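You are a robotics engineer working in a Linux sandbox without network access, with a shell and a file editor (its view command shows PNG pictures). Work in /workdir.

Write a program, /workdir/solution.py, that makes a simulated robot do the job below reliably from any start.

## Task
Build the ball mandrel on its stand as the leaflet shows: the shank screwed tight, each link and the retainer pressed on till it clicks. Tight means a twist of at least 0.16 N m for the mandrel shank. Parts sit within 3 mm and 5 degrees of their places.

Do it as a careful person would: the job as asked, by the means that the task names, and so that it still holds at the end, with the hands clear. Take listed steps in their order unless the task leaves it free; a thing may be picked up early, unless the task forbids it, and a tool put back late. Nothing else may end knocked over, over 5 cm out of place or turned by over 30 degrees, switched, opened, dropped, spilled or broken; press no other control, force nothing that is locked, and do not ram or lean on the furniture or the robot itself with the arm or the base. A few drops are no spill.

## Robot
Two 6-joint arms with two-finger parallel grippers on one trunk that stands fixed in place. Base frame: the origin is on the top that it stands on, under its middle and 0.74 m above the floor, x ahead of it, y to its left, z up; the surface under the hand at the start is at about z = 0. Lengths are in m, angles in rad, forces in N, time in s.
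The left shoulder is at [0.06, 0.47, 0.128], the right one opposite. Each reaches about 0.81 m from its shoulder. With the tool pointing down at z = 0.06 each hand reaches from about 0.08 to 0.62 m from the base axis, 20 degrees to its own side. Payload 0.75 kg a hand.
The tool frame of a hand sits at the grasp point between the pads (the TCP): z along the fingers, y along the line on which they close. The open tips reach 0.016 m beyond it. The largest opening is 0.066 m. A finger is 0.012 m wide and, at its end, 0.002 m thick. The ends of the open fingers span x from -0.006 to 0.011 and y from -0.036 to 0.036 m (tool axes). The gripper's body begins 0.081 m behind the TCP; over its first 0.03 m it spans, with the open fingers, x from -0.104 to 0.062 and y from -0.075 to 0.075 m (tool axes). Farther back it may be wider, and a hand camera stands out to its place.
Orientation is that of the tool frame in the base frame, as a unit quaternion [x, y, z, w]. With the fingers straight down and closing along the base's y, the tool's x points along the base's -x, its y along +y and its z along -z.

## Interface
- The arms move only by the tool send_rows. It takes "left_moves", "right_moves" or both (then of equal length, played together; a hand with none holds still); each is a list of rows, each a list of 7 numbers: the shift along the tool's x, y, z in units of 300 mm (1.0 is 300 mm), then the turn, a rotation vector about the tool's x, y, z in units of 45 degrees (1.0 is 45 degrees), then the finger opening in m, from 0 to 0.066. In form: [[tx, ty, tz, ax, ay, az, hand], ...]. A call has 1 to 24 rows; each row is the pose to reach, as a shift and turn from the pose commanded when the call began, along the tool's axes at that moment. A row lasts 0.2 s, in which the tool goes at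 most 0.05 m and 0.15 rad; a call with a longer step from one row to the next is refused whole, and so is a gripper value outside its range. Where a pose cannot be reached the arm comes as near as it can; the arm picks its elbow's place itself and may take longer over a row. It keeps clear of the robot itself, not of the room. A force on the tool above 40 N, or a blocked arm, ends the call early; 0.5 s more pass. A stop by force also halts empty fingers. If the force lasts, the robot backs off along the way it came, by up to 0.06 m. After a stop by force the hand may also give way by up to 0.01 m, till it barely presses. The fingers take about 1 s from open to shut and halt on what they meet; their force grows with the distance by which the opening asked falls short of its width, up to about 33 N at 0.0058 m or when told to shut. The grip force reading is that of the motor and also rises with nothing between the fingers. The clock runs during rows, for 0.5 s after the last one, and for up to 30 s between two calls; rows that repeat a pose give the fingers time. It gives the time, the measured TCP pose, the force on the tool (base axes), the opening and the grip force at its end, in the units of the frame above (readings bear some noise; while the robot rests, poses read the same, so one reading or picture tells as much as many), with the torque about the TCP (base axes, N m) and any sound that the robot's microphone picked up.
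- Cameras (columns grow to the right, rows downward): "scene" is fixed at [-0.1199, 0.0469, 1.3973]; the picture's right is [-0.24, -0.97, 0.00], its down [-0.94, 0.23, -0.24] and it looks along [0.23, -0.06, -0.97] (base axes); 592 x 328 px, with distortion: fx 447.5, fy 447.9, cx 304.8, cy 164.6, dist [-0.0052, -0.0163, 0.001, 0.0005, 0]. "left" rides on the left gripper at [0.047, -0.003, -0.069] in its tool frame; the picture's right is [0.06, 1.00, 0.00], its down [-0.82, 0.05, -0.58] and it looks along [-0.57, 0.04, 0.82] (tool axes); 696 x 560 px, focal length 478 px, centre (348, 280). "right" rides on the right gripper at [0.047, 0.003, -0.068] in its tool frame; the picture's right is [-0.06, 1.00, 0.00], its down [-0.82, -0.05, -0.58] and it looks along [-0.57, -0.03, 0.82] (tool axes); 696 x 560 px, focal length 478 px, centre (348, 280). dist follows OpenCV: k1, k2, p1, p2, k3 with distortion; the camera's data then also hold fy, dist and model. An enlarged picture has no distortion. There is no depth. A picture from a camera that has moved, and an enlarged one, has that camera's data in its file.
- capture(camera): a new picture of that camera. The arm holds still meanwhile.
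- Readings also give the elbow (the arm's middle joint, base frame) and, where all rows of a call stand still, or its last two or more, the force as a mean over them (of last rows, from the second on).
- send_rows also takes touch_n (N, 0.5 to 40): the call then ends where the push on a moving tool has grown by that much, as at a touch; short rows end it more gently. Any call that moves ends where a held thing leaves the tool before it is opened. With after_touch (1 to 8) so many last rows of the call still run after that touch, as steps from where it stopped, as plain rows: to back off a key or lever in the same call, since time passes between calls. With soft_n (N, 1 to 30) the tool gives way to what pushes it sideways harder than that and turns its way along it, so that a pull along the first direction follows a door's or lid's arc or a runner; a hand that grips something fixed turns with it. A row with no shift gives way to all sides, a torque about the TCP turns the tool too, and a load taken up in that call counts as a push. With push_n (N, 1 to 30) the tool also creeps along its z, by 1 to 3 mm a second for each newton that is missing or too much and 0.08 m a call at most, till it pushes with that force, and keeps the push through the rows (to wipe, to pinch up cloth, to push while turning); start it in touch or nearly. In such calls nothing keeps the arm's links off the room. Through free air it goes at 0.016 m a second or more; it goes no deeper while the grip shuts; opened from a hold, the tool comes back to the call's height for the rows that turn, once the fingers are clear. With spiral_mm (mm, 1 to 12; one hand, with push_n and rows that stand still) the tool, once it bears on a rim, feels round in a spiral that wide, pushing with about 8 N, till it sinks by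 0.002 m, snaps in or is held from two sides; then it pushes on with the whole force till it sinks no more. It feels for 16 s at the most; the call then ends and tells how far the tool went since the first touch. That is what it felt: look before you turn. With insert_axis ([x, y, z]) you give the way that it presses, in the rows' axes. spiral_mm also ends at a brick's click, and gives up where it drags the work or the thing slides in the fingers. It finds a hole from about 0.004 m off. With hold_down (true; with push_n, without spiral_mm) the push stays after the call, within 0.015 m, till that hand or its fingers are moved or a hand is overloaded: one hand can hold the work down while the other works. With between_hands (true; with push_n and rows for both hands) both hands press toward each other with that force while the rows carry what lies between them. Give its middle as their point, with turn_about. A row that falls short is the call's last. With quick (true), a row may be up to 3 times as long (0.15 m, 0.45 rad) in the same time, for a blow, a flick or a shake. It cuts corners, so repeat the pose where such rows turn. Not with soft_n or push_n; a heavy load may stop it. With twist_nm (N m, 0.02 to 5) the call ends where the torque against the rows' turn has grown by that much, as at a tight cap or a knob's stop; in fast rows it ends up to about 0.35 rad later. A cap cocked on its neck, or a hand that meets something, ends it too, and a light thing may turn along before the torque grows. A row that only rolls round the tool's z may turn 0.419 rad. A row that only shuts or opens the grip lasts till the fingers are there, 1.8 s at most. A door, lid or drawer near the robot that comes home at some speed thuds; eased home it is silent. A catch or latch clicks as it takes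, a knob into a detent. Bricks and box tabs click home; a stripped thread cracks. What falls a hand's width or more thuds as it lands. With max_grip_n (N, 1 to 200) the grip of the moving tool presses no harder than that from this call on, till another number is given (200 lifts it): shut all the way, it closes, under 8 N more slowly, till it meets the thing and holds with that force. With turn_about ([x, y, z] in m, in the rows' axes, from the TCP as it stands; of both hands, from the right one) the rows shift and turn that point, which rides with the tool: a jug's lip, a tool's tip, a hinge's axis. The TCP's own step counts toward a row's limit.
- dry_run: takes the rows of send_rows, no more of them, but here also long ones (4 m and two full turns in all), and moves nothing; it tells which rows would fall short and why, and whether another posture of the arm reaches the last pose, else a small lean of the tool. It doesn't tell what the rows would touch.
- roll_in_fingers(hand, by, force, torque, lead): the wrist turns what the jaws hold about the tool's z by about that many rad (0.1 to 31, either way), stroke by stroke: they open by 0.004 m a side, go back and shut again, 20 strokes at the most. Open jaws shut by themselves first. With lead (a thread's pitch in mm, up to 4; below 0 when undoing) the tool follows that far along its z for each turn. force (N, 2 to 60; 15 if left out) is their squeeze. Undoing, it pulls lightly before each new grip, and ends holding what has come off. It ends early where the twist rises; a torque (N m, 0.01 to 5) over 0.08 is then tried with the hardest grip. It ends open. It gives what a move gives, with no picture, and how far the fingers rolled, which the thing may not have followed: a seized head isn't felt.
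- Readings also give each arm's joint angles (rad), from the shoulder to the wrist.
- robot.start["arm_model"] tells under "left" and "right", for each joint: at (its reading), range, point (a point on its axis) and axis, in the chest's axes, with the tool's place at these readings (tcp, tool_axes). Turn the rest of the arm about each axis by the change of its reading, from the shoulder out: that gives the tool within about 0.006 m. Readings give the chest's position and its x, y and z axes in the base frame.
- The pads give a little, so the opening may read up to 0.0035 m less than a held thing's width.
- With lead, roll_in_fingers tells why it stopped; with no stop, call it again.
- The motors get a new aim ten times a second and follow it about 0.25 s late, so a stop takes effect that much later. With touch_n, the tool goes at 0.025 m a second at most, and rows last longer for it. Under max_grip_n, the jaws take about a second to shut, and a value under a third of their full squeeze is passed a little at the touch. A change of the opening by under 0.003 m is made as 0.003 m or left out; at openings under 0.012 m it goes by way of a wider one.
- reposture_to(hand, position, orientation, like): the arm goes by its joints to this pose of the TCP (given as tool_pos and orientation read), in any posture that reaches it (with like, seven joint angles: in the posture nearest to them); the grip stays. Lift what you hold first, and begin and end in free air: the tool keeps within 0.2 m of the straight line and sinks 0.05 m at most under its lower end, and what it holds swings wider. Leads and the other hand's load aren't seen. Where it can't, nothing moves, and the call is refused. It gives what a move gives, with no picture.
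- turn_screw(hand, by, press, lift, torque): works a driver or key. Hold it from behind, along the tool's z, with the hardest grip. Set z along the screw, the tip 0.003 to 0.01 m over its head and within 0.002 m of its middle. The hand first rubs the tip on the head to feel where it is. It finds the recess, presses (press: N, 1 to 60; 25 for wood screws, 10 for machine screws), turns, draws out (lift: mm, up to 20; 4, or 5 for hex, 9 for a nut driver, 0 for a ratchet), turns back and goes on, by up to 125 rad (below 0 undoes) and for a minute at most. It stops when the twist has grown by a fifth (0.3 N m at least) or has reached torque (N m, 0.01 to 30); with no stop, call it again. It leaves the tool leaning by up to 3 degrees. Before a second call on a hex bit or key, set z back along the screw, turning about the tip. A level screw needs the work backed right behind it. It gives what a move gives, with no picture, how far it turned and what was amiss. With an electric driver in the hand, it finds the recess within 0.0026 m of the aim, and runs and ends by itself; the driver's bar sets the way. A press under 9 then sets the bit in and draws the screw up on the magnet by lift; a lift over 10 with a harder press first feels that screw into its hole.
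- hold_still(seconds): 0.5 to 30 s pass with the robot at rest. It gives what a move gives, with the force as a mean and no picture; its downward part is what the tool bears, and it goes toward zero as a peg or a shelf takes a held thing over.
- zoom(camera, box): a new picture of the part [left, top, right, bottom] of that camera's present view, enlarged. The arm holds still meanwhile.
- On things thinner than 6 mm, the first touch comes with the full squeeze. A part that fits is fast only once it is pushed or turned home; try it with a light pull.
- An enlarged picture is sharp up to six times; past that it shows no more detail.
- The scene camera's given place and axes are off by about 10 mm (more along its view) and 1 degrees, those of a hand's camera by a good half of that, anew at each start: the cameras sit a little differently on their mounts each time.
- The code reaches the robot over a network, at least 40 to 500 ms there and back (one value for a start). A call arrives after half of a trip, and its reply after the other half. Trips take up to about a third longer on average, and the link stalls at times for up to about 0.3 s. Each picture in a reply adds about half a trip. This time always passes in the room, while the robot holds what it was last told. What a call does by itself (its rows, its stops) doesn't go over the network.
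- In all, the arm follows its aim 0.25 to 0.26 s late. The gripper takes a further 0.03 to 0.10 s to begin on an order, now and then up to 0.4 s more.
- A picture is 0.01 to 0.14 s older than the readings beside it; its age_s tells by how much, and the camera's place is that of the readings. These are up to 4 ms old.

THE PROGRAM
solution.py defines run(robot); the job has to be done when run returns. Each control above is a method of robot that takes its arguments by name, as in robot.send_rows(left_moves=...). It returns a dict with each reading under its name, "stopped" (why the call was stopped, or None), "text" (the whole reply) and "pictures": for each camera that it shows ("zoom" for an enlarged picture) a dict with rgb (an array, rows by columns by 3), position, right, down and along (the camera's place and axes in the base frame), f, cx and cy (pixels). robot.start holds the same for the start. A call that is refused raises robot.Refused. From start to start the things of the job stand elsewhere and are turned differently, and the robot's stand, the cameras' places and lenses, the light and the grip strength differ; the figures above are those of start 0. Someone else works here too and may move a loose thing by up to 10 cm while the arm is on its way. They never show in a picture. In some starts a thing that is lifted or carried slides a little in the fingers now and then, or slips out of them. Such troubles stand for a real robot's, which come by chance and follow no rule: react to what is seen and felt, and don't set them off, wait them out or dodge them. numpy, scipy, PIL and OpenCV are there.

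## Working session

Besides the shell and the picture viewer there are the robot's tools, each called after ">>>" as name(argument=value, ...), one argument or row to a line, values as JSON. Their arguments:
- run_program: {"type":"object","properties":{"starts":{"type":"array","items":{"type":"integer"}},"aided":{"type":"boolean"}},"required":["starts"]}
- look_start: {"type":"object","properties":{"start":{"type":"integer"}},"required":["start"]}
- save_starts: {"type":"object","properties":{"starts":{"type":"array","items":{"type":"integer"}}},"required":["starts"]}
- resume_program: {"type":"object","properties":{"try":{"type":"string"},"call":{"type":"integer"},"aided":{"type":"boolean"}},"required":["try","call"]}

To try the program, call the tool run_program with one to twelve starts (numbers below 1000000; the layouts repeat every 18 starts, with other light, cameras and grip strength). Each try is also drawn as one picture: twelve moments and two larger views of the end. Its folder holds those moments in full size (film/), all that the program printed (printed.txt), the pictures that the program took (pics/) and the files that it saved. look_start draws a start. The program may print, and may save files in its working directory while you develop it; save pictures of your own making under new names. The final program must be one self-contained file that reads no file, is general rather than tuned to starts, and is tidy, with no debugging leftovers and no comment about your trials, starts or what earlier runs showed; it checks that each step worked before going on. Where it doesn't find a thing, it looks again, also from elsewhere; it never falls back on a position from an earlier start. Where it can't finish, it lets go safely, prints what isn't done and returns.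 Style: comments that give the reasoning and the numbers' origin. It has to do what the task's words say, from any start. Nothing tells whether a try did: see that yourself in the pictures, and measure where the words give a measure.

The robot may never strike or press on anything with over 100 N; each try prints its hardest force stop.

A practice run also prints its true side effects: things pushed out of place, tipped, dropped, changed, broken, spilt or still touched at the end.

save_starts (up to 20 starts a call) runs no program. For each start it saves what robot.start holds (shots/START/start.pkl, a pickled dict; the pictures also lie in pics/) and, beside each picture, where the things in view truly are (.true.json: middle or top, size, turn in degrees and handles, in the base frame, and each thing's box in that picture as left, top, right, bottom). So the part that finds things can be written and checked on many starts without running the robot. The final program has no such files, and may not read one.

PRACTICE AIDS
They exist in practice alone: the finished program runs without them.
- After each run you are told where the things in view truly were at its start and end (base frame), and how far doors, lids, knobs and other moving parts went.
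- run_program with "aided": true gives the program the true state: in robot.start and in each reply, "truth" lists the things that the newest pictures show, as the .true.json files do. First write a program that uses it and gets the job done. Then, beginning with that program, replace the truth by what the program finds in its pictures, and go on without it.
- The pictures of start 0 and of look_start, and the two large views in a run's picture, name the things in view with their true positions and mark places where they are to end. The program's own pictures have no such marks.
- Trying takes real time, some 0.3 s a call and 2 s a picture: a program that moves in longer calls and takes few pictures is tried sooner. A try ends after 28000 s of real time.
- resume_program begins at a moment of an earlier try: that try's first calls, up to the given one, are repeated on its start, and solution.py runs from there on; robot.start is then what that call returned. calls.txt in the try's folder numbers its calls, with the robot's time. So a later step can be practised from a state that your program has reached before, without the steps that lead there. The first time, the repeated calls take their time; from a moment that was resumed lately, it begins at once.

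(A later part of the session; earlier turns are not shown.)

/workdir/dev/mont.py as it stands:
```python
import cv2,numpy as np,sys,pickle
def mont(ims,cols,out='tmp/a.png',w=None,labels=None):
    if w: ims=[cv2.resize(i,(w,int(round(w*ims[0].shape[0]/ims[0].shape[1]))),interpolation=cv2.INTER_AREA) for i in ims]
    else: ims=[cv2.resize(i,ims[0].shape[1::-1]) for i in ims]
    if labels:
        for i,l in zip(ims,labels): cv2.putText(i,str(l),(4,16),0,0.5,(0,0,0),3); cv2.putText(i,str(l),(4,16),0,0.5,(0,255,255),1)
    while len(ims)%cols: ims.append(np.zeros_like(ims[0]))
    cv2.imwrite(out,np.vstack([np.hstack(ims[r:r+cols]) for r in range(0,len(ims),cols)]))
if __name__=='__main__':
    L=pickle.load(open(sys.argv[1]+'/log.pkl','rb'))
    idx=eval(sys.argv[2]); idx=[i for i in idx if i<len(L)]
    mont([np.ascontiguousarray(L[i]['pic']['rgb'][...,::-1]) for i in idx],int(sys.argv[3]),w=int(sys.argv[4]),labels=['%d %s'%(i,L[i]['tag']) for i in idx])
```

```bash
cd /workdir && cat src/g_find.py src/h_job.py
```

```text
# ---------------------------------------------------------------- searching a picture

def find_leaflet(view):
    """The likeliest pose of the leaflet, a bright, printed rectangle of known size and slope, and
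    before it how well that fits: rim, print and edges each count up to 1."""
    light = np.log(view.smooth.min(2) + 10)
    size = int(0.05 * view.f / max(view.eye[2], 0.5)) | 1
    paper = cv2.morphologyEx(light, cv2.MORPH_CLOSE, np.ones((size, size), np.uint8))
    ink = cv2.blur(np.clip(paper - light - 0.12, 0, 0.3), (size, size))
    paper -= np.median(paper)

    def on_page(across, up):
        return PAGE[0] + np.outer(across, PAGE[1] - PAGE[0]) + np.outer(up, PAGE[3] - PAGE[0])

    # Samples 15 mm inside and outside the rim, and all over the page.
    steps, ones = np.linspace(0.08, 0.92, 8), np.ones(8)
    inner, outer = (on_page(np.r_[steps, steps, ones * by / 420, 1 - ones * by / 420],
                            np.r_[ones * by / 297, 1 - ones * by / 297, steps, steps]) for by in (15, -15))
    middle = on_page(*np.mgrid[0.1:0.9:6j, 0.12:0.8:4j].reshape(2, -1))
    places = np.c_[np.mgrid[-0.8:0.9:0.015, -0.7:0.7:0.015].reshape(2, -1).T, np.zeros(114 * 94)]
    places = places[(np.linalg.norm(places, axis=1) < 0.85) & view.inside(view.project(places), -60)]
    found = []
    for yaw in np.arange(0, 360, 5) * DEG:
        turn = rot(yaw * UP)
        spots = places[unit((places - view.eye) * [1, 1, 0]) @ turn[:, 1] > -0.1]

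        def sample(picture, points):
            pixels = view.project(spots[:, None] + points @ turn.T).astype(np.float32)
            return cv2.remap(picture, pixels, None, cv2.INTER_LINEAR, borderValue=np.nan)

        if len(spots):
            rim = np.nan_to_num(np.clip(sample(paper, inner) - sample(paper, outer), -0.1, 0.1) / 0.1, nan=0.2)
            printed = np.minimum(np.clip(sample(ink, middle) / 0.03, 0, 1), 1 + sample(paper, middle) / 0.15)
            spilt = np.clip(sample(ink, outer) / 0.06, 0, 1)
            merit = rim.mean(1) + np.nan_to_num(printed.clip(-1, 1), nan=0.4).mean(1) - 0.3 * np.nan_to_num(spilt).mean(1)
            found.append((merit.max(), frame(spots[merit.argmax()], turn)))
    rim = Lines(PAGE[[0, 1, 2, 3, 0]])
    fits = [(merit, refine(view, rim, pose, PAGE[:2].mean(0), pose, doubt((20, 20, 3), (0.5, 0.5, 5)), 0.008))
            for merit, pose in sorted(found, key=lambda item: -item[0])[:3]]
    merit, fit = max(fits, key=lambda item: item[0] + item[1].score)
    return merit + fit.score, flat(fit.pose)


# The table within the arms' reach, in cells of 3 mm, at about the height of the parts' middles.
CELL = 3 * MM
TABLE = np.dstack([*np.mgrid[-0.3:0.75:CELL, -0.6:0.6:CELL], np.full((350, 400), 0.012)])


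def spots(view, balls, hulls, large=False):
    """Places that differ from the table round them, the plainest first, each with its colour. large
    asks for brass of the stand's size. What lies behind the balls or the hulls (sets of corners) is left out."""
    covered = np.zeros(view.size[::-1], np.uint8)
    for ball in balls[view.depth(balls[:, :3]) > 1.5 * balls[:, 3]]:
        cv2.circle(covered, view.project(ball[:3]).astype(int), int(view.f * ball[3] / view.depth(ball[:3])), 1, -1)
    for corners in hulls:
        if view.depth(corners).min() > 0.01:
            cv2.fillConvexPoly(covered, cv2.convexHull(view.project(corners).astype(np.int32)), 1)
    pixels = view.project(TABLE).astype(np.float32)
    free = cv2.remap(covered, pixels, None, cv2.INTER_NEAREST, borderValue=1) == 0
    colours = view.colours(pixels)
    core = free & (np.linalg.norm(TABLE - [0.25, 0, 0], axis=2) < 0.3)
    if core.sum() < 500:
        return []
    table = np.median(colours[core], 0)
    colours[~free] = table

    def against(ground):
        change = np.log((colours + 12) / (ground + 12.0))
        return change.mean(2), change[..., 0] - change[..., 2]

    light, warmth = against(table)
    bare = free & (abs(light) < 0.4) & (abs(warmth) < 0.12)
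    if large:
        strength = cv2.GaussianBlur(warmth.clip(-0.4, 0.4), (0, 0), 0.025 / CELL)
    else:
        light, warmth = against(cv2.medianBlur(colours.astype(np.uint8), 45))
        strength = cv2.GaussianBlur(np.minimum(abs(light) + abs(warmth), 0.7), (0, 0), 0.006 / CELL)
        # Less whatever runs on straight for 12 cm: edges of the table, joints in the floor, poles.
        strokes = [cv2.line(np.zeros((41, 41), np.uint8), *(np.int32(20.5 + side * heading(angle)[:2])
                                                            for side in (-20, 20)), 1)
                   for angle in np.arange(0, 180, 10) * DEG]
        strength -= np.max([cv2.morphologyEx(strength, cv2.MORPH_OPEN, stroke) for stroke in strokes], 0)
        strength = cv2.GaussianBlur(strength, (0, 0), 0.008 / CELL)
    # A thing on the table has bare table on most sides; one on the floor or the next bench has not.
    around, apart = (81, 41) if large else (51, 13)
    bare, free = (cv2.blur(np.float32(cells), (around, around)) for cells in (bare, free))
    strength *= np.clip((bare / (free + 0.01) - 0.35) / 0.35, 0, 1)
    peaks = np.argwhere((strength == cv2.dilate(strength, np.ones((apart, apart), np.uint8))) & (strength > 0.06))
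    warmth = cv2.GaussianBlur(warmth, (0, 0), 0.01 / CELL)
    return [(TABLE[i, j], warmth[i, j]) for i, j in sorted(peaks, key=lambda peak: -strength[tuple(peak)])]


def tint(view, shape, pose):
    """How much lighter and how much warmer than its surroundings a thing looks (logarithms)."""
    inside = np.zeros(view.size[::-1], np.uint8)
    cv2.fillConvexPoly(inside, cv2.convexHull(outline(view, shape, pose, 2 * MM, True)[1].astype(np.int32)), 1)
    away = cv2.distanceTransform(1 - inside, cv2.DIST_L2, 3) * view.depth(pose[:3, 3]) / view.f
    thing, around = (np.log(view.smooth[pixels] + 12) for pixels in (inside > 0, (away > 3 * MM) & (away < 0.025)))
    if not len(thing) or not len(around):
        return 0.0, 0.0
    # Shadows are left out by taking the lighter parts of both.
    return (np.percentile(thing.mean(1), 70) - np.percentile(around.mean(1), 60),
            np.mean(thing[:, 0] - thing[:, 2]) - np.median(around[:, 0] - around[:, 2]))


# The tilts (degrees) in which a part rests: a link lies on its collar and its ball end.
RESTS = {"shank": (90, 0), "steel link": (103, 0), "black link": (103, 0), "ball": (0, 90), "retainer": (0, 90, 180)}


def see_resting(view, kind, near, tilt, reach):
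    """The best fit of a part that rests at that tilt with its bulk within reach of a point."""
    shape, spread = SHAPES[kind], doubt((20, 20, 6), (1.5, 1.5, 8))
    lying = 0 < tilt < 180
    fit = locate(view, shape, [resting(shape, near, yaw * DEG, tilt * DEG) for yaw in range(0, 360 * lying + 1, 15)],
                 shape.bulk, reach, spread, tries=8, grain=1.3 * MM)
    if lying and fit.score > 0.3:
        # Its gleams and its shadow run beside the true outline, and a barrel also fits end for end.
        yaw = bearing(fit.pose[:3, 2])
        poses = [resting(shape, fit.pivot + heading(yaw + k * np.pi / 2) * by * MM, yaw + flip, tilt * DEG)
                 for k in range(4) for by in ((2, 5) if k % 2 else (2, 5, 10, 14)) for flip in (0, np.pi)]
        fit = max((refine(view, shape, pose, shape.bulk, pose, spread, 1.5 * MM) for pose in poses + [fit.pose]),
                  key=support)
    return fit


def is_coloured_like(kind, light, warmth):
    if kind == "retainer":
        return warmth < -0.35
    if kind in ("shank", "ball"):
        return warmth > 0.2
    return abs(warmth) < 0.25 and (light < -0.25) == (kind == "black link")


def as_it_rests(view, kind, fit, tilt):
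    """The part that a fit stands for, slid along the line of sight till it rests on the table."""
    shape = SHAPES[kind]
    yaw = bearing(fit.pose[:3, 2]) if 0 < tilt < 180 else 0.0
    height = put(resting(shape, fit.pivot, yaw, tilt * DEG), shape.bulk)[2]
    return Part(kind, resting(shape, view.on_level(view.project(fit.pivot), height), yaw, tilt * DEG))


def identify(view, place, warmth, least):
    """The part that lies at a spot of that colour, if one fits with a score of least; else None.
    The shapes of the two links differ too little to tell them apart, so their colour does."""
    links = ["steel link", "black link"]
    kinds = ["shank", "ball"] * bool(warmth > 0.05) + links * bool(-0.25 < warmth < 0.4) + ["retainer"] * bool(warmth < -0.08)
    found = None
    for kind in kinds:
        for tilt in RESTS[kind]:
            fit = see_resting(view, kind, place, tilt, 0.02)
            # The rarer rests have plainer outlines, which fit by chance more easily.
            merit = fit.score - 0.15 * (tilt != RESTS[kind][0])
            for name in (links if kind in links else [kind]) * (merit > least):
                if is_coloured_like(name, *tint(view, SHAPES[kind], fit.pose)):
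                    least, found = merit, as_it_rests(view, name, fit, tilt)
                    seen = tint(view, SHAPES[kind], fit.pose)  #DEV
    if found: log("  identified", found.kind, round(least, 2), found.middle.round(3), round(found.tilt / DEG), np.round(seen, 2))  #DEV
    return found


def see_stand(view, guesses, reach, spread):
    pivot = 0.02 * UP
    poses = [pose for guess in guesses for pose in at_depths(view, guess, pivot, (-15, 0, 15))]
    return max((refine(view, STAND, pose, pivot, pose, spread, 2 * MM, (8, 6, 5, 4, 3, 2, 1.5, 1.2, 1, 1))
                for _, pose in search(view, STAND, poses, pivot, reach, 2 * MM)[:3]), key=lambda fit: fit.score)
# ---------------------------------------------------------------- finding one's way about

class Bench:
    """The arms, the cameras and what is known of the things on the table."""

    # Places (x, y, heading in degrees) for the left hand, from which it looks over the table;
    # they lie higher than the leaflet's top. The right hand takes their mirror images.
    OUTLOOKS = ((0.3, 0.3, -60), (0.3, 0.2, -20), (0.3, 0.25, -120))

    def __init__(self, robot):
        self.robot = robot
        self.arms = [Arm(robot, name) for name in ("left", "right")]
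        self.scene = Scene(robot)
        self.room = Room(self.arms)
        self.survey = Survey(self.room)
        self.letdowns = []      # places where a hand found no part although one had been made out

    def other(self, arm):
        return self.arms[1 - self.arms.index(arm)]

    def park(self, arm):
        """High up on its own side, where it is clear of the work and hides little."""
        joints = arm.chain.inverse(frame([0.3, 0.45 * arm.side, 0.33], tool_axes(-0.08 * arm.side, 0)))
        if abs(joints - arm.joints).max() < 0.15:
            return
        if self.room.leaflet is None:
            arm.travel([arm.joints - 0.3 * np.eye(6)[1], joints])
        elif not self.room.go(arm, joints):
            raise Trouble("there is no way home for the %s arm" % arm.name)

    def cameras(self):
        """The scene camera with the arms out of its way, then the hands' cameras from several places."""
        for arm in self.arms:
            self.park(arm)
        yield self.scene
        for arm in self.arms:
            for x, y, yaw in self.OUTLOOKS:
                joints = arm.solve(frame([x, y * arm.side, 0.31], tool_axes(yaw * arm.side * DEG, -10 * DEG)))
                if joints is not None and self.room.go(arm, joints):
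                    yield arm
            yield self.scene
            self.park(arm)

    def spots(self, view, large=False):
        room = self.room
        balls = np.vstack([room.BODY] + [arm.balls(arm.joints) for arm in self.arms] + [p.balls for p in room.stack])
        hulls = [] if room.leaflet is None else [put(room.leaflet, PAGE * 1.05)]
        if not large:
            hulls += [put(room.stand, room.PLATE * scale) for scale in ([1.03, 1.03, 0.7], [0.3, 0.2, 3.4])]
        return spots(view, balls, hulls, large)

    def find_fixtures(self):
        """The leaflet, which is the one tall thing about, and the stand."""
        room, leaflet = self.room, (0, None)
        for camera in self.cameras():
            view = camera.look()
            leaflet = max(leaflet, find_leaflet(view), key=lambda found: found[0])
            log("leaflet", round(leaflet[0], 2), leaflet[1][:2, 3].round(3), round(bearing(leaflet[1][:3, 0]) / DEG))  #DEV
            room.leaflet = leaflet[1] if leaflet[0] > 1.7 else None
            for place, _ in self.spots(view, large=True)[:4]:
                if room.stand is None:
                    close = camera.look(place, 0.22)
                    guesses = [frame(place * [1, 1, 0], rot(yaw * DEG * UP)) for yaw in range(0, 180, 10)]
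                    fit = see_stand(close, guesses, 0.04, doubt(25, (2, 2, 8)))
                    log("stand", round(fit.score, 2), fit.pose[:3, 3].round(3), np.round(tint(close, STAND, fit.pose), 2)); snap("stand", close, (STAND, fit.pose))  #DEV
                    if fit.score > 0.55 and tint(close, STAND, fit.pose)[1] > 0.15:
                        room.stand = flat(frame(close.on_level(close.project(fit.pivot), 0.02), fit.pose[:3, :3]))
            if room.stand is not None and leaflet[0] > 1.9:
                return
        if room.stand is None:
            raise Trouble("the stand is nowhere to be seen")
        room.leaflet = leaflet[1]

    def survey_arm(self, arm):
        """Looks at the stand from five postures that differ as much as the room allows."""
        self.park(self.other(arm))
        room, sights = self.room, []
        distances, target, postures = room.gauge(arm), room.stand[:3, 3] + 0.03 * UP, []
        for yaw, pitch, away in product(range(0, 360, 15), (0, 20, 40), (0.18, 0.23)):
            axes = tool_axes(yaw * DEG, pitch * DEG)
            pose = frame(target - axes @ put(arm.mount, away * UP), axes)
            joints = arm.solve(pose, 0.2)
            sight = np.c_[np.linspace(target, put(pose, arm.mount[:3, 3]), 10)[4:], np.zeros(6)]
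            if joints is not None and min(distances(arm.balls(joints)).min(), 2 * distances(sight).min()) > 0.05:
                if abs(joints[5]) < 2:
                    postures.append(joints)
        tried = []
        while postures and len(sights) < 5 and len(tried) < 10:
            # First the plainest posture, since nothing is known yet of the arm's errors.
            merits = [min(norm(joints - last) for last in tried) if tried else -norm(joints[[3, 5]])
                      for joints in postures]
            tried.append(postures.pop(int(np.argmax(merits))))
            if room.go(arm, tried[-1]):
                view = arm.look()
                guesses = [turned(room.stand, yaw * DEG * UP, target) for yaw in (-7, 0, 7)]
                fit = see_stand(view, guesses, 0.05 if len(sights) > 1 else 0.08, doubt(20, 8))
                log(arm.name, "stand", round(fit.score, 2), tried[-1].round(2), fmt(gap(fit.pose, room.stand))); snap("cal", view, (STAND, fit.pose))  #DEV
                if fit.score > 0.6:
                    sights.append(fit)
                    self.survey.add(arm, fit.pose)
        log(arm.name, "errors", (arm.errors / DEG).round(1), len(postures), room.stand[:2, 3])  #DEV
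        if len(sights) < 2:
            raise Trouble("the %s hand's camera cannot make out the stand" % arm.name)

    def aim_scene_camera(self):
        """The scene camera is off by centimetres on the table; the surveyed stand sets it right."""
        for arm in self.arms:
            self.park(arm)
        view = self.scene.look(self.room.stand[:3, 3], 0.24)
        fit = see_stand(view, [self.room.stand], 0.06, doubt(25, 1))
        log("scene", round(fit.score, 2), fmt(gap(fit.pose, self.room.stand)))  #DEV
        if fit.score > 0.55:
            correction = self.room.stand @ inv(fit.pose)
            self.scene.pose, self.room.leaflet = correction @ self.scene.pose, flat(correction @ self.room.leaflet)

    def prepare(self):
        for arm in self.arms:
            found = arm.find_mount(self.robot.start["pictures"][arm.name])
            self.park(arm)
            if not found:
                arm.find_mount(self.robot.capture(camera=arm.name)["pictures"][arm.name])
        self.find_fixtures()
        for arm in self.arms:
            self.survey_arm(arm)
        self.room.margin = 0.02
        self.aim_scene_camera()

    def take_stock(self, kinds):
        """Looks about till a loose part of each of the kinds is known."""
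        room = self.room

        def missing():
            return Counter(kinds) - Counter(part.kind for part in room.loose)

        for camera in self.cameras() if missing() else ():
            for place, warmth in self.spots(camera.look())[:14]:
                if missing() and all(norm((place - part.middle)[:2]) > 0.025 for part in room.loose):
                    view = camera.look(place, 0.15)
                    view.blockers += [(STAND, room.stand)] + [(part.shape, part.pose) for part in room.stack]
                    letdowns = sum(norm((place - known)[:2]) < 0.035 for known in self.letdowns)
                    part = identify(view, place, warmth, 0.55 + 0.12 * letdowns)
                    snap("spot", view, *([(part.shape, part.pose)] if part else []))  #DEV
                    if part and part.kind in kinds and all(norm(part.middle - known.middle) > 0.02
                                                           for known in room.loose):
                        room.loose.append(part)
            if not missing():
                break
        log("stock; missing", dict(missing()))  #DEV
```

```bash
cd /workdir && sed -n 1,300p src/i_job.py
```

```text
# ---------------------------------------------------------------- the job

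ORDER = ["shank", "ball", "steel link", "ball", "black link", "ball", "retainer"]

# pads: how high on the part it is gripped (mm); the shank near its centre of mass, or it swivels.
# depth: how far along the tool's z that point lies (mm); the tips stay some 4 mm off the table.
# slant: the best angle (degrees) between the fingers and the part's axis; the hand's camera then
#   sees the part's mouth, and the hand clears both the table and the stand.
# seat: the height (mm) of the face that carries the next part.
# caught: how far (mm) it has to be over the top of the stack to stay there when let go.
Handling = namedtuple("Handling", "pads depth slant seat caught")
HANDLING = {"shank": Handling(34, 8, 68, 60, 5.5), "ball": Handling(9, 11, 25, 18, 6),
            "steel link": Handling(10, 9.5, 78, 14, 6), "black link": Handling(10, 9.5, 78, 14, 6),
            "retainer": Handling(9, 11, 25, 18, 6)}
PADS_X, TIPS_Z = 4 * MM, 16 * MM    # the middle of the fingertips in tool axes
PITCHES = np.arange(-35, 46, 10) * DEG      # within these the hand's body clears the table
# Steps back from a grip (tool axes): till the tips are about to pass the part, till they are clear
# of it, and till the camera has all of it in sight.
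NEAR, BACK, SIGHT = frame(-0.022 * UP), frame(-0.045 * UP), frame([0.02, 0, -0.06])
LEAD = 1.75 * MM                    # the stud's thread is M12

Grasp = namedtuple("Grasp", "cost arm part hold opening fits")


def slant(held):
    """The angle from the fingers to the axis of a part at that pose in the tool, about the tool's y."""
    return float(np.arctan2(-held[0, 2], -held[2, 2]))


def carrying(held, mouth, yaw):
    """The tool pose, heading that way, in which a part in the fingers stands upright at a point."""
    axes = tool_axes(yaw, slant(held))
    axes = rot(swing(axes @ held[:3, 2], UP)) @ axes
    return frame(mouth - axes @ held[:3, 3], axes)


def awkwardness(joints):
    return 0.25 * abs(joints[3]) + 0.1 * abs(joints[5]) + max(0, 0.8 - joints[4]) + max(0, 1.0 - joints[2])


class Job(Bench):

    def __init__(self, robot):
        super().__init__(robot)
        self.done = 0

    def seat(self, count):
        """Where a part belongs that has so many others under it."""
        height = POST_TOP + sum(HANDLING[kind].seat for kind in ORDER[:count]) * MM
        return self.room.stand[:3, 3] + height * UP

    def top(self):
        return max([STUD_TOP] + [part.pose[2, 3] + part.shape.height for part in self.room.stack])

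    def withdraw(self, arm):
        """Leaves close quarters by the way that was noted on coming."""
        if arm.exit is not None:
            (pose, opening), arm.exit = arm.exit, None
            if arm.held is None and arm.grip < opening:
                arm.fingers(opening)
            arm.settle(pose, 6, 6, tries=3, pace=0.02)

    # ------------------------------------------------------------ picking up and putting down

    def placings(self, arm, held):
        """(cost, heading, posture over the stack, posture at the seat) for putting a held part on, best first."""
        room, found = self.room, []
        seat = self.seat(len(room.stack))
        distances, beside = room.gauge(arm, self.arms), room.gauge(arm, self.arms + room.stack)
        for yaw in np.arange(0, 360, 10) * DEG:
            over, down = (arm.solve(carrying(held, point, yaw), 0.2) for point in (self.over_stack(), seat))
            if over is not None and down is not None:
                clearance = min(distances(arm.balls(over)).min(), beside(arm.balls(down)[FINGER_COUNT:]).min())
                if clearance > 0.008:
                    found.append((40 * max(0, 0.03 - clearance) + awkwardness(down), yaw, over, down))
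        return sorted(found, key=lambda option: option[0])

    def over_stack(self):
        return self.room.stand[:3, 3] + (self.top() + 0.03) * UP

    def grasps(self, part):
        """The ways to take a loose part, best first. Those that don't fit the stand serve to move it."""
        handling, shape, found, placings = HANDLING[part.kind], part.shape, [], {}
        lying = abs(part.tilt - np.pi / 2) < 1
        for arm in self.arms:
            distances = self.room.gauge(arm, self.arms + [part])
            for turn, pitch in product(range(0, 360, 90 if lying else 15), PITCHES):
                lengthwise = lying and turn % 180 == 90
                width = shape.height if lengthwise else 2 * shape.radius
                axes = tool_axes(part.yaw + turn * DEG, pitch)
                point = put(part.pose, shape.middle if lengthwise else handling.pads * MM * UP)
                point[2] = max(point[2], handling.pads * MM if part.tilt == 0 else 9 * MM)
                pose = frame(point - axes @ [PADS_X, 0, handling.depth * MM], axes)
                stops = [arm.solve(pose @ back) for back in (np.eye(4), NEAR, SIGHT)]
                if any(joints is None for joints in stops) or width > OPEN - 0.01:
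                    continue
                # The fingers open less widely where something lies close by.
                for play in (9 * MM, 6 * MM, 3.5 * MM):
                    gaps = np.array([distances(arm.balls(joints, width + 2 * play)) for joints in stops])
                    fingers, hand = gaps[:, :FINGER_COUNT, :-1].min(), gaps[:, FINGER_COUNT:].min()
                    if fingers > 0.4 * play:
                        break
                if fingers < MM or hand < 0.008:
                    continue
                held = inv(pose) @ part.pose
                key = (arm, round(slant(held) / DEG))
                if not lengthwise and abs(key[1]) < 110 and key not in placings:
                    placings[key] = self.placings(arm, held)
                fits = not lengthwise and bool(placings.get(key))
                cost = (abs(abs(key[1]) - handling.slant) / 30 + 1.0 * (key[1] < -10) + awkwardness(stops[0])
                        + 40 * max(0, 0.02 - hand) + 100 * max(0, 0.015 - fingers - play)
                        + (3 if part.kind == "shank" else 1.5) * norm(point - arm.chain.shoulder) + (placings[key][0][0] if fits else 10))
                found.append(Grasp(cost, arm, part, inv(held), width + 2 * play, fits))
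        return sorted(found, key=lambda grasp: grasp.cost)

    def see_loose(self, arm, part, afresh):
        """Sets a loose part's pose right from the hand's camera; tells whether it lay about as thought."""
        view, before, tilt = arm.look(), Part(part.kind, part.pose), round(part.tilt / DEG)
        view.blockers.append((STAND, self.room.stand))
        if afresh:
            fit = max(see_resting(view, part.kind, part.middle, tilt, 0.025),
                      locate(view, part.shape, [part.pose], part.shape.bulk, 0.012, doubt((8, 8, 2), (1.5, 1.5, 8))),
                      key=support)
            part.pose = as_it_rests(view, part.kind, fit, tilt).pose
        fit = locate(view, part.shape, [part.pose], part.shape.bulk, 6 * MM, doubt((8, 8, 2), (1.5, 1.5, 5)))
        light, warmth = tint(view, part.shape, fit.pose)
        log("  loose", round(fit.score, 2), fmt(gap(fit.pose, before.pose))[:3], round(light, 2), round(warmth, 2)); snap("loose", view, (part.shape, fit.pose))  #DEV
        if fit.score < 0.55:
            self.room.loose.remove(part)
            self.letdowns.append(before.middle)
            raise Trouble("the %s is no longer where it was" % part.kind)
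        yaw = bearing(fit.pose[:3, 2]) if 0 < tilt < 180 else before.yaw
        part.pose = resting(part.shape, fit.pivot, yaw, before.tilt)
        # The hand's height is a little off, and it is the height as the hand sees it that counts.
        part.pose[2, 3] += np.clip(fit.pivot[2] - part.middle[2], -2 * MM, 2 * MM) * (not afresh)
        return norm(part.middle - before.middle) < 0.015 and abs(wrap(yaw - before.yaw)) < 15 * DEG

    def see_held(self, arm, view):
        """Where the part sits in the fingers: it swivels and slides there."""
        held, pose = arm.held, arm.pose @ arm.held.pose
        pivot = HANDLING[held.kind].pads * MM * UP
        for swivels, reach in (((-12, -6, 0, 6, 12), 0.008), (range(-60, 61, 6), 0.02)):
            guesses = [guess for angle in swivels for guess in at_depths(
                view, turned(pose, angle * DEG * arm.pose[:3, 1], put(pose, pivot)), pivot, (-4, 0, 4))]
            fit = locate(view, held.shape, guesses, pivot, reach, doubt(4, 8), tries=3)
            if fit.score > 0.45:
                break
        seen = inv(arm.pose) @ fit.pose
        log("  held", round(fit.score, 2), (put(seen, pivot) / MM).round(1), "slant", round(slant(seen) / DEG, 1), "side", round(seen[1, 2] / DEG, 1), "w", arm.opening); snap("held", view, (held.shape, fit.pose))  #DEV
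        if fit.score > 0.35:
            upright = turned(held.pose, swing(held.pose[:3, 2], seen[:3, 2]), np.zeros(3))
            held.pose = shifted(upright, put(seen, pivot) - put(upright, pivot))

    def pick(self, grasps):
        """Takes a part by the first of the grasps to which there is a way; gives that grasp."""
        for grasp in grasps[:8]:
            arm, part = grasp.arm, grasp.part
            self.park(self.other(arm))
            arm.grip = min(grasp.opening, OPEN)
            before, at = (arm.chain.inverse(part.pose @ grasp.hold @ back) for back in (SIGHT, np.eye(4)))
            if self.room.go(arm, before, [at]):
                break
        else:
            raise Trouble("there is no way to take a part that is needed")
        log("pick", part.kind, arm.name, "slant", round(slant(inv(grasp.hold)) / DEG), "cost", round(grasp.cost, 2), "open", round(grasp.opening, 3), at.round(2), part.middle.round(3))  #DEV
        arm.settle(part.pose @ grasp.hold @ SIGHT, 4, 4)
        arm.exit = (arm.pose, arm.grip)
        if not self.see_loose(arm, part, afresh=True):
            raise Trouble("the %s lies otherwise than it seemed" % part.kind)
        arm.settle(part.pose @ grasp.hold @ NEAR, 1.5, 3)
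        if not self.see_loose(arm, part, afresh=False):
            raise Trouble("the %s has moved" % part.kind)
        arm.settle(part.pose @ grasp.hold, 1, 1.2, pace=0.008)
        arm.fingers(0)
        log("  shut", arm.opening, fmt(gap(part.pose @ grasp.hold, arm.pose)), round(arm.pushing, 1))  #DEV
        self.room.loose.remove(part)
        # The pads give by up to 3.5 mm.
        width = 2 * part.shape.radius if abs(grasp.hold[2, 1]) < 0.5 else part.shape.height
        if not -5 * MM < arm.opening - width < 2 * MM:
            raise Trouble("the fingers did not close on the %s as they should" % part.kind)
        arm.held, arm.exit = Part(part.kind, inv(arm.pose) @ part.pose), None
        arm.step(np.r_[0.075 * UP, 0, 0, 0], pace=0.011)
        self.see_held(arm, arm.look())
        return grasp

    def lower(self, arm, goal, entry, firm):
        """Lets a held part down toward a pose till it bears on something with firm (N). Nothing can
        touch it while it is more than entry above that pose, so the push read there is all friction."""
        friction = -np.inf
        for _ in range(45):
            miss = arm.miss(goal)
            left = -miss[2]
            if left > entry + 1.5 * MM or friction == -np.inf:
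                friction = max(friction, arm.pushing)
            log("    ", fmt(miss)[:5], round(arm.pushing, 1), round(friction, 1))  #DEV
            if arm.pushing > min(friction + firm, 20) or left < -MM or arm.cut_short:
                return
            if left < entry - 4 * MM:
                # Once it is on, the pin guides it and the hand has to follow.
                arm.nudge(shifted(goal, -miss[:3] - 3.5 * MM * UP), rest=2)
            else:
                wait = entry < left < entry + 4 * MM and norm(miss[:2]) > MM
                arm.nudge(shifted(goal, (left - (0.3 if wait else 2) * MM) * UP), rest=2)

    def put_down(self, arm):
        """Lays the held part on a free piece of the table, in the best rest that this grip allows."""
        held, room, found = arm.held, self.room, []

        def tilt(pitch):
            return np.arccos(np.clip((tool_axes(0, pitch) @ held.pose[:3, 2])[2], -1, 1))

        pitch = min(np.arange(-35, 46) * DEG, key=lambda pitch: min(
            abs(tilt(pitch) / DEG - rest) + 6 * k for k, rest in enumerate(RESTS[held.kind])))
        height = resting(held.shape, (0, 0), 0, tilt(pitch))[2, 3]
        self.park(self.other(arm))
        distances = room.gauge(arm)
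        for x, y, yaw in room.dice.uniform([0.05, -0.3, -np.pi], [0.55, 0.3, np.pi], (400, 3)):
            axes = tool_axes(yaw, pitch)
            pose = frame([x, y, height] - axes @ held.pose[:3, 3], axes)
            over, down = (arm.solve(shifted(pose, up * UP), 0.2) for up in (0.05, 0))
            if over is not None and down is not None:
                hand = distances(arm.balls(down)[FINGER_COUNT:]).min()
                part = distances(put_balls(pose, held.balls))[:, :-1].min()
                if min(hand, part / 4) > 0.008:
                    found.append((awkwardness(down) + 3 * np.hypot(x - 0.2, y) + 20 * max(0, 0.07 - part), pose, over, down))
        for _, pose, over, down in sorted(found, key=lambda option: option[0])[:6]:
            if room.go(arm, over, [down]):
                break
        else:
            raise Trouble("there is no place to put the %s down" % held.kind)
        log("put down", held.kind, pose[:3, 3].round(3), round(tilt(pitch) / DEG))  #DEV
        arm.settle(shifted(pose, 0.012 * UP), 3, 3)
        self.lower(arm, shifted(pose, -3 * MM * UP), 7 * MM, 3)
        self.let_go(arm)

    def let_go(self, arm):
        arm.held, arm.exit = None, (arm.pose @ BACK, arm.opening + 0.016)
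        self.withdraw(arm)

    def fetch(self, kind):
        """Gives the arm that holds a part of that kind, in a grip that fits the stand."""
        for arm in self.arms:
            if arm.held is not None:
                return arm
        for _ in range(4):
            # If looking for what is missing doesn't help, all that was known is doubted.
            for self.room.loose, self.letdowns in ((self.room.loose, self.letdowns), ([], [])):
                self.take_stock(ORDER[len(self.room.stack):])
                parts = [part for part in self.room.loose if part.kind == kind]
                if parts:
                    break
            else:
                raise Lost("the %s is nowhere to be seen" % kind)
            grasp = self.pick(sorted((grasp for part in parts for grasp in self.grasps(part)), key=lambda g: g.cost))
            if grasp.fits:
                return grasp.arm
            self.put_down(grasp.arm)
        raise Trouble("the %s cannot be taken in a way that fits the stand" % kind)

    # ------------------------------------------------------------ seeing the stack

    def watch(self, arm, across=None):
        """Brings an idle hand's camera to look at the stack's top from the side, if there is room.
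        The working hand's camera, which heads across, judges distance poorly; this one makes up for it."""
        target, found = self.room.stand[:3, 3] + (self.top() - 0.005) * UP, []
        distances, sight = self.room.gauge(arm), self.room.gauge(arm, self.room.stack)
        for side, (away, rise) in product(np.arange(10, 171, 10) * DEG * arm.side, ((0.3, 20), (0.38, 18), (0.24, 25))):
            # The camera looks 35 degrees off the fingers.
            axes = tool_axes(side + np.pi, (55 - rise) * DEG)
            pose = frame(target - axes @ put(arm.mount, away * UP), axes)
            joints = arm.solve(pose, 0.15)
            if joints is not None:
                clearance = distances(arm.balls(joints)).min()
                line = sight(np.c_[np.linspace(target, put(pose, arm.mount[:3, 3]), 25)[3:], np.zeros(22)]).min()
                angle = 0 if across is None else abs(abs(wrap(side + np.pi - across)) - 115 * DEG)
                if clearance > 0.035 and line > 0.005:
                    found.append((angle + 30 * max(0, 0.03 - line) + 20 * max(0, 0.07 - clearance)
                                  + 0.15 * abs(joints - arm.joints).max() + 2 * abs(away - 0.3), joints))
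        for _, joints in sorted(found, key=lambda option: option[0])[:4]:
            if abs(joints - arm.joints).max() < 0.1 or self.room.go(arm, joints):
                log("  watch", arm.name, round(_, 2))  #DEV
                return True
        log("  no watch")  #DEV
        return False

    def views(self, height, steepest=90 * DEG):
        """Pictures of the stack at that height, from the hands that are near and face it."""
        at, views = self.room.stand[:3, 3] + height * UP, {}
        for arm in self.arms:
            camera = arm.pose @ arm.mount
            local, slope = put(inv(camera), at), np.arcsin(unit(camera[:3, 3] - at)[2])
            if 0 < local[2] < 0.45 and norm(local[:2]) < 0.55 * local[2] and slope < steepest:
                other = self.other(arm)
                views[arm] = arm.look(at, 0.12)
                views[arm].blockers += [(Block(corners), other.pose) for corners in both_fingers(FINGER_BULK, other.opening)]
        return views

    def against_stack(self, views, part, count, rises, spread):
        """How far a part's mouth is from where its pose has it. Each picture measures it against the count
        parts under it, so that the camera's own place doesn't matter. None if the part isn't there."""
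```

```bash
cd /workdir && sed -n 300,600p src/i_job.py; cat dev/harness.py dev/mk.sh dev/ev.py dev/lib.py
```

```text
        parts under it, so that the camera's own place doesn't matter. None if the part isn't there."""
        members = [(POST, self.room.stand)] + [(under.shape, under.pose) for under in self.room.stack[:count]]
        stack, mouth = Group(members[-3:]), part.pose[:3, 3]
        pivot = self.seat(count) + 5 * MM * UP
        weight, pull, scores = np.diag(1 / (np.array(spread) * MM) ** 2), np.zeros(3), []
        for view in views:
            fingers, view.blockers = view.blockers, view.blockers + [(part.shape, part.pose)]
            base = locate(view, stack, [frame()], pivot, 8 * MM, doubt(2, 0.7))
            view.blockers = fingers + [(stack, base.pose)]
            fit = locate(view, part.shape, [shifted(part.pose, rise * MM * UP) for rise in rises], 4 * MM * UP,
                         7 * MM, doubt(2, 2), tries=3)
            seen = (fit.pose[:3, 3] - mouth) - (base.pivot - pivot)
            log("   view", round(base.score, 2), round(fit.score, 2), "stack", ((base.pivot - pivot) / MM).round(1), "seen", (seen / MM).round(1), "cam", (seen @ view.pose[:3, :3] / MM).round(1), "tilt", (swing(part.pose[:3, 2], fit.pose[:3, 2]) / DEG).round(1)); snap("stack", view, (stack, base.pose), (part.shape, fit.pose))  #DEV
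            if base.score > 0.45:
                scores.append(fit.score)
                if fit.score > 0.4:
                    # Good to 0.35 mm across the line of sight, and to 3 per cent along it.
                    along = np.outer(*[unit(mouth - view.eye)] * 2)
                    trust = (np.eye(3) - along) / (0.35 * MM) ** 2 + along / (0.03 * norm(mouth - view.eye)) ** 2
                    weight, pull = weight + trust, pull + trust @ seen
        if not scores:
            raise Trouble("the stack cannot be made out")
        return np.linalg.solve(weight, pull) if max(scores) > 0.4 else None

    def inspect(self):
        """How far the top part stands over its seat. If it isn't there, it counts as loose again."""
        stack = self.room.stack
        part, seat = stack[-1], self.seat(len(stack) - 1)
        part.pose = frame(seat)
        for arm in [None] + sorted(self.arms, key=lambda arm: norm(arm.pose[:3, 3] - seat)):
            if arm is None or self.watch(arm):
                # Heights are told well only from the side.
                views = self.views(seat[2] + 0.01, 45 * DEG).values()
                offset = self.against_stack(views, part, len(stack) - 1, (0, 8, 16), (0.7, 0.7, 8)) if views else None
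                if offset is not None:
                    log("  inspect", part.kind, (offset / MM).round(2))  #DEV
                    part.pose = frame(seat + max(offset[2], 0) * UP)
                    return offset[2]
        stack.pop()
        raise Trouble("the %s did not stay on" % part.kind)

    # ------------------------------------------------------------ putting a part on

    def true_mouth(self, arm):
        """How far the held part's mouth is, against the stack, from where the arm's joints put it."""
        views = self.views(self.top())
        self.see_held(arm, views[arm] if arm in views else arm.look())
        part = Part(arm.held.kind, arm.pose @ arm.held.pose)
        offset = self.against_stack(views.values(), part, len(self.room.stack), (0,), (3, 3, 2))
        if offset is None:
            raise Trouble("the %s cannot be made out in the fingers" % part.kind)
        log("  mouth off", (offset / MM).round(1), "at", ((part.pose[:3, 3] + offset - self.room.stand[:3, 3] - self.top() * UP) / MM).round(1))  #DEV
        return offset

    def thread_on(self, arm, yaw):
        """Gets the held part's bore over the top of the stack, far enough to let go."""
        held, seat = arm.held, self.seat(len(self.room.stack))
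        entry, offset = self.top() - seat[2], np.zeros(3)
        # The chamfers catch from 2 mm off. If they don't, the aim is varied by about half that.
        for attempt, aside in enumerate([0 * X, 0 * X, X, -X, Y, -Y]):
            for _ in range(3):
                arm.settle(carrying(held.pose, seat - offset + (entry + 8 * MM) * UP, yaw), 1.5, 2, pace=0.008)
                last, offset = offset, self.true_mouth(arm)
                if norm(offset - last) < 3 * MM and abs(arm.miss(carrying(held.pose, seat, yaw))[3:5]).max() < 3 * DEG:
                    break
            self.lower(arm, carrying(held.pose, seat - offset + 1.3 * MM * aside, yaw), entry, 4 + attempt)
            mouth = self.true_mouth(arm) + (arm.pose @ held.pose)[:3, 3] - seat
            if entry - mouth[2] > HANDLING[held.kind].caught * MM and norm(mouth[:2]) < 3.5 * MM:
                return
            arm.step(np.r_[0.012 * UP, 0, 0, 0], pace=0.008)
        raise Trouble("the %s does not go on" % held.kind)

    def put_on(self, arm):
        held, stack = arm.held, self.room.stack
        for each in self.arms:
            each.heard = ""
        self.park(self.other(arm))
        for _, yaw, over, down in self.placings(arm, held.pose)[:5]:
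            if self.room.go(arm, over, [down]):
                break
        else:
            raise Trouble("there is no way to the stand with the %s" % held.kind)
        log("carry", held.kind, round(yaw / DEG), round(_, 2), down.round(2))  #DEV
        arm.exit = (carrying(held.pose, self.over_stack(), yaw), arm.opening + 0.016)
        try:
            self.watch(self.other(arm), yaw)
            self.thread_on(arm, yaw)
            self.let_go(arm)
        finally:
            # Also a part that slipped out here may have landed on the pin: the next look tells.
            if arm.held is None:
                stack.append(Part(held.kind, frame(self.seat(len(stack)))))

    # ------------------------------------------------------------ screwing and pressing

    def from_above(self, height, opening, leans, tips):
        """Brings a hand down over the top part till the point tips(lean) of the tool is on the part's
        axis at that height. Far from the shoulder the hand has to lean. Gives the arm and its pose."""
        room, found = self.room, []
        part, axis = room.stack[-1], room.stand[:3, 3]

        def pose(point, yaw, lean):
            return frame(point - tool_axes(yaw, lean) @ tips(lean), tool_axes(yaw, lean))

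        for arm in self.arms:
            distances = room.gauge(arm, self.arms + room.stack)
            for yaw, lean, more in product(np.arange(0, 360, 15) * DEG, np.array(leans) * DEG, (0, 15 * DEG, 30 * DEG)):
                coming = lean + np.copysign(more, lean)
                over = arm.solve(pose(axis + (self.top() + 0.025) * UP, yaw, coming))
                down = arm.solve(pose(axis + height * UP, yaw, lean))
                if over is not None and down is not None and abs(coming) < 50 * DEG:
                    clearance = min(distances(arm.balls(joints, opening)).min() for joints in (over, down))
                    if clearance > 0.008:
                        cost = (awkwardness(down) + 3 * abs(coming) + 40 * max(0, 0.03 - clearance)
                                + 2 * norm(axis - arm.chain.shoulder) + 0.5 * (coming < 0))
                        found.append((cost, arm, yaw, lean, over, down))
        for _, arm, yaw, lean, over, down in sorted(found, key=lambda option: option[0])[:8]:
            self.park(self.other(arm))
            arm.grip = opening
            if room.go(arm, over, [down]):
                break
        else:
            raise Trouble("there is no way to the %s from above" % part.kind)
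        log("above", part.kind, arm.name, round(yaw / DEG), round(lean / DEG), round(_, 2), down.round(2))  #DEV
        arm.exit, seen = (arm.chain.forward(over), opening), part.pose
        arm.settle(shifted(arm.exit[0], -0.012 * UP), 2, 3)
        for up, level in ((8 * MM, 1.5), (0, 0.7)):
            view = arm.look()
            view.blockers += [(under.shape, under.pose) for under in room.stack[:-1]]
            fit = locate(view, part.shape, [seen], part.shape.bulk, 6 * MM, doubt((3, 3, 1.2), 2))
            log("  top", round(fit.score, 2), fmt(gap(fit.pose, part.pose))[:5]); snap("top", view, (part.shape, fit.pose))  #DEV
            seen = fit.pose if fit.score > 0.45 else seen
            goal = pose(put(seen, (height - part.pose[2, 3]) * UP), yaw, lean)
            arm.settle(shifted(goal, up * UP), level, 2, pace=0.008)
        return arm, goal

    def roll_range(self, arm):
        """The angles between which the hand can roll where it is."""
        distances, ends = self.room.gauge(arm, self.room.stack), []
        for way in (-1, 1):
            postures = [arm.joints]
            while abs(postures[-1][5] + 0.1 * way) < 2.75:
                ahead = postures[-1] + 0.1 * way * np.eye(6)[5]
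                if distances(arm.balls(ahead)).min() < 0.012:
                    break
                postures.append(ahead)
            while len(postures) > 2 and not arm.allows([postures[-1]]):
                del postures[-2:]
            ends.append(postures[-1][5] * arm.chain.axes[5, 2])
        return sorted(ends)

    def tighten(self, arm, friction, end):
        """Turns on in small steps. Tells whether the twist came to 0.33 N m beyond the wrist's friction,
        twice what is asked for, or stayed over 0.22 N m while the pads slipped."""
        twists = []
        while len(twists) < 25 and arm.rolled < end + 0.2:
            arm.roll(0.03, rest=2)
            twists.append(arm.twisting - friction)
            log("   twist", round(twists[-1], 2), round(arm.rolled, 3), arm.opening)  #DEV
            if twists[-1] > 0.33 or sum(twist > 0.22 for twist in twists) > 5:
                return True
            if len(twists) > 7 and max(twists[-3:]) < 0.1:
                break
        return False

    def screw(self, part):
        """Runs the shank down stroke by stroke, gripping it half way up its barrel."""
        opening = 0.056
        arm, goal = self.from_above(POST_TOP + 0.034, opening, (0,), lambda lean: TIPS_Z * UP)
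        self.watch(self.other(arm))
        beginning, end = self.roll_range(arm)
        readings = []
        for _ in range(5):
            arm.roll(0.03, rest=2)
            readings.append(arm.twisting)
        friction = max(np.mean(readings[2:]), 0.05)
        log("screw", round(end, 2), round(beginning, 2), np.round(readings, 2))  #DEV
        home, gone = arm.rolled, 0.0
        # Four or five turns take it down; far more mean that the thread hasn't taken.
        while gone < 8 * 2 * np.pi:
            arm.roll(beginning - arm.rolled)
            arm.settle(frame(goal[:3, 3], rot(swing(arm.pose[:3, 2], -UP)) @ arm.pose[:3, :3]), 1.2, 3, tries=5)
            arm.fingers(0)
            if abs(arm.opening - 2 * part.shape.radius) > 4 * MM:
                raise Trouble("the fingers did not close on the shank as they should")
            arm.roll(end - arm.rolled, LEAD, twist_nm=0.15)
            tight = arm.cut_short and self.tighten(arm, friction, end)
            gone += max(arm.rolled - beginning, 0.5)
            log("  stroke", round(arm.rolled, 2), fmt(gap(goal, arm.pose))[:3], round(arm.twisting, 2), tight)  #DEV
            if tight:
                arm.relax()
                if self.inspect() < 1.2 * MM:
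                    break
                # Tight before it is down: it sits askew on the thread, and is backed out a little.
                arm.roll(max(beginning - arm.rolled, -3), LEAD)
            arm.fingers(opening)
        else:
            raise Trouble("the shank does not come tight")
        arm.fingers(opening)
        arm.roll(home - arm.rolled)
        self.withdraw(arm)

    def clicked(self):
        return any(sound in arm.heard for arm in self.arms for sound in ("snap", "click"))

    def press(self, part):
        """Pushes the top part down with the fingertips till it clicks. They bear on a link's
        collar, shut round its shaft; on the retainer's crown, shut; on a ball's face, astride the shaft."""
        ball = part.kind == "ball"
        face = part.pose[2, 3] + HANDLING[part.kind].seat * MM
        # A leaning finger bears with its lower corner.
        arm, goal = self.from_above(face + 4 * MM, 0.032, (0, 12, 24, 36, -12, -24),
                                    lambda lean: [PADS_X + 4 * MM * np.sign(lean), 0, TIPS_Z])
        arm.fingers(0.022 if ball else 0)
        # The arm is soft, about 1 N for each mm of aim; the robot itself stops at 40 N.
        limit = 15 if ball else 36
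        for _ in range(30):
            arm.step(np.r_[-np.clip(0.6 * (limit + 1 - arm.pushing), 1.5, 4) * MM * UP, 0, 0, 0], pace=0.002, rest=3)
            miss = gap(goal, arm.pose)
            log("   push", fmt(miss)[:5], round(arm.pushing, 1), arm.wrench[:3].round(1), arm.heard)  #DEV
            sunk = miss[2] - (part.pose[2, 3] - self.seat(len(self.room.stack) - 1)[2])
            if self.clicked() or arm.cut_short or arm.pushing > limit or sunk > 0.012 or norm(miss[:2]) > 6 * MM:
                break
        arm.relax()
        self.withdraw(arm)

    def finish(self, part):
        """Sees to it that the top part is home."""
        up = self.inspect()
        if part.kind == "shank":
            self.screw(part)
        elif part.kind == "ball":
            if up > 1.5 * MM:
                self.press(part)
                if self.inspect() > 2 * MM:
                    raise Trouble("a ball sticks on its way down")
        else:
            if not self.clicked() or up > MM:
                self.press(part)
                # Unclicked it stands 0.7 mm higher; a click may also have gone unheard.
                if self.inspect() > (1.0 if self.clicked() else 0.15) * MM:
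                    raise Trouble("the %s does not click home" % part.kind)

    # ------------------------------------------------------------ the whole

    def clear_up(self):
        """Gets both hands empty and out of the way, as far as that can be done."""
        for action, arm in product((self.withdraw, self.put_down, self.park, self.park), self.arms):
            try:
                if action != self.put_down or arm.held is not None:
                    action(arm)
            except (Trouble, self.robot.Refused) as trouble:
                log("  clear_up:", trouble)  #DEV
                continue

    def build(self):
        stack, setbacks = self.room.stack, 0
        while self.done < len(ORDER):
            try:
                if len(stack) == self.done:
                    self.put_on(self.fetch(ORDER[self.done]))
                for arm in self.arms: checkpoint(self, "on%d" % self.done) if arm.side > 0 else 0  #DEV
                self.finish(stack[-1])
                self.done, setbacks = self.done + 1, 0
                checkpoint(self, "done%d" % self.done)  #DEV
            except (Trouble, self.robot.Refused) as trouble:
                log("TROUBLE", trouble)  #DEV
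                setbacks += 3 if isinstance(trouble, Lost) else 1
                if setbacks > 7:
                    raise
                self.clear_up()


def run(robot):
    robot = Spy(robot); _register()  #DEV
    job = Job(robot)
    try:
        job.prepare()
        checkpoint(job, "prepared")  #DEV
        job.build()
    except (Trouble, robot.Refused) as trouble:
        print("Stopped: %s. Not done: %s." % (trouble, ", ".join(ORDER[job.done:])))
    else:
        print("The mandrel is built.")
    finally: dump(robot)  #DEV
    job.clear_up()


# ======================= development harness (not part of the final program)
import pickle, sys, time
np.set_printoptions(precision=4, suppress=True, linewidth=200)
EVENTS=[]
def short(r): return ' | '.join(l for l in r['text'].split('\n') if not l.startswith(('left_','right_','chest','clock','left joints','right joints')))
class Spy:
    def __init__(s,robot): s._r=robot; s.start=robot.start; s.Refused=robot.Refused; s.n=0; s.truth=robot.start.get('truth'); s.last=robot.start; LOGT[0]=s
    def __getattr__(s,name):
        def call(**kw):
            s.n+=1
            r=getattr(s._r,name)(**kw)
            if r.get('truth') is not None: s.truth=r['truth']
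            if 'clock' in r: s.last=r
            EVENTS.append((s.n,name,kw,{k:v for k,v in r.items()}))
            return r
        return call
def dump(robot,**kw):
    for e in EVENTS:
        for p in e[3].get('pictures',{}).values():
            if isinstance(p['rgb'],np.ndarray): p['rgb']=None
    st=dict(robot.start); st['pictures']={k:{**p,'rgb':None} for k,p in st['pictures'].items()}
    pickle.dump(dict(start=st,events=EVENTS,**kw),open('log.pkl','wb'))
def thing(T,name,k=0): return [t for t in T if name in t['name']][k]
def checkpoint(job,name):
    robot=job.robot; job.robot=job.scene.robot=None
    for a in job.arms: a.robot=None
    pickle.dump((robot.n,job),open('ck_%s.pkl'%name,'wb'))
    job.robot=job.scene.robot=robot
    for a in job.arms: a.robot=robot
    log('checkpoint',name)
def restore(robot,path):
    class U(pickle.Unpickler):
        def find_class(s,m,n): return globals()[n] if n in globals() and isinstance(globals()[n],type) and not m.startswith(('numpy','scipy')) else super().find_class(m,n)
    n,job=U(open(path,'rb')).load(); job.robot=job.scene.robot=robot; robot.n=n
    for a in job.arms: a.robot=robot
    return job
import types
_m=types.ModuleType(__name__); 
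def _register():
    if __name__ not in sys.modules or not hasattr(sys.modules[__name__],'Arm'):
        _m.__dict__.update(globals()); sys.modules[__name__]=_m
SHOTS=[0]
def snap(tag,view,*things):
    im=(255*(view.rgb[...,::-1]/255.)**0.7).astype('u1').copy()
    for shape,pose in things:
        sp=max(0.4e-3,7*view.depth(pose[:3,3])/view.f)
        for u in outline(view,shape,pose,sp)[1]: cv2.circle(im,tuple(np.round(u*16).astype(int)),14,(0,255,0),-1,cv2.LINE_AA,4)
    SHOTS[0]+=1; cv2.imwrite('s%03d_%s.jpg'%(SHOTS[0],tag.replace(' ','_')),im)
def true_part(t):
    kind={'mandrel ball':'ball','mandrel shank':'shank','steel mandrel link':'steel link','black mandrel link':'black link','blue ball retainer':'retainer'}.get(t['name'])
    return kind and Part(kind,resting(SHAPES[kind],t['centre'],t['yaw']*DEG,t['tilt']*DEG))
def fmt(g): return (np.asarray(g)/doubt(1,1)).round(1)
LOGT=[None]
def log(*a):
    r=LOGT[0]
    with open('log.txt','a') as f: print(('%4d %6.1f'%(r.n,r.last.get('clock',0)) if r else ''),*a,file=f)
#!/bin/bash
cd /workdir; cat src/*.py dev/harness.py "$@" > solution.py; python3 -m py_compile solution.py && echo ok
import sys,glob,re,os
for d in sorted(glob.glob('/workdir/runs/%s*'%sys.argv[1]),key=lambda d:int(d.split('start')[1])):
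    L=open(d+'/log.txt').read().split('\n') if os.path.exists(d+'/log.txt') else []
    print('==',os.path.basename(d),'L%d'%(int(d.split('start')[1])%18),open(d+'/printed.txt').read()[-400:].strip())
    for l in L:
        if re.search(r'TROUBLE|clear_up|put down|no watch|unsettled|NOTE',l) or ('!!' in l and not re.search('heard: snap$|torque grew',l)) or ('stock' in l and '{}' not in l): print('  ',l[:150])
    print('   snaps',sum('heard: snap' in l for l in L),'insp',' '.join(re.findall(r'([-0-9.e]+) *\]',l)[0] for l in L if ' inspect ' in l),'| tw',[l.split()[3] for l in L if ' twist ' in l][-1:], 'push',[re.findall(r'\] ([0-9.]+) \[',l)[0] for l in L if ' push ' in l and 'snap' in l])
import glob, pickle, sys, os, time
for _f in sorted(glob.glob('/workdir/src/*.py')): exec(compile(open(_f).read(),_f,'exec'))
from mont import mont
np.set_printoptions(precision=4, suppress=True, linewidth=200)
def load(run):
    run=glob.glob(f'/workdir/runs/{run}*')[0] if not os.path.isdir(run) else run
    D=pickle.load(open(run+'/log.pkl','rb')); files=sorted(f for f in glob.glob(run+'/pics/*.png') if not os.path.basename(f).startswith('000'))
    for k,p in D['start']['pictures'].items(): p['rgb']=Lazy(f'{run}/pics/000_{k}.png')
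    i=0
    for e in D['events']:
        for p in e[3].get('pictures',{}).values(): p['rgb']=Lazy(files[i]); i+=1
    D['dir']=run
    return D
class Lazy:
    def __init__(s,f): s.f=f
def pic(e):
    p=dict(list(e[3]['pictures'].values())[0]) if isinstance(e,tuple) else dict(e)
    p['rgb']=np.ascontiguousarray(cv2.imread(p['rgb'].f)[...,::-1]); return p
def base(v,scale=1): return cv2.resize((255*(v.rgb[...,::-1]/255.)**0.7).astype('u1'),None,fx=scale,fy=scale,interpolation=cv2.INTER_CUBIC)
def draw(v,shape,pose,im=None,col=(0,255,0),scale=1,sp=None):
    if im is None: im=base(v,scale)
    sp=sp or max(0.5e-3,5*v.depth(pose[:3,3])/v.f/scale)
    for u in (outline(v,shape,pose,sp)[1]+.5)*scale-.5: cv2.circle(im,tuple(np.round(u*16).astype(int)),12,col,-1,cv2.LINE_AA,4)
    return im
def rpose(r,h): return frame(r[h+'_tool_pos'],Rotation.from_quat(r[h+'_orientation']).as_matrix())
def rq(r,h): return np.array(r[h+'_joint angles'])[Chain.MOVING]
def log(*a): pass
def snap(*a): pass
def fmt(g): return (np.asarray(g)/doubt(1,1)).round(1)
def ck(run,name):
    class U(pickle.Unpickler):
        def find_class(s,m,n): return globals()[n] if n in globals() and isinstance(globals()[n],type) and not m.startswith(('numpy','scipy')) else super().find_class(m,n)
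    return U(open(glob.glob(f'/workdir/runs/{run}*')[0]+'/ck_%s.pkl'%name,'rb')).load()
```

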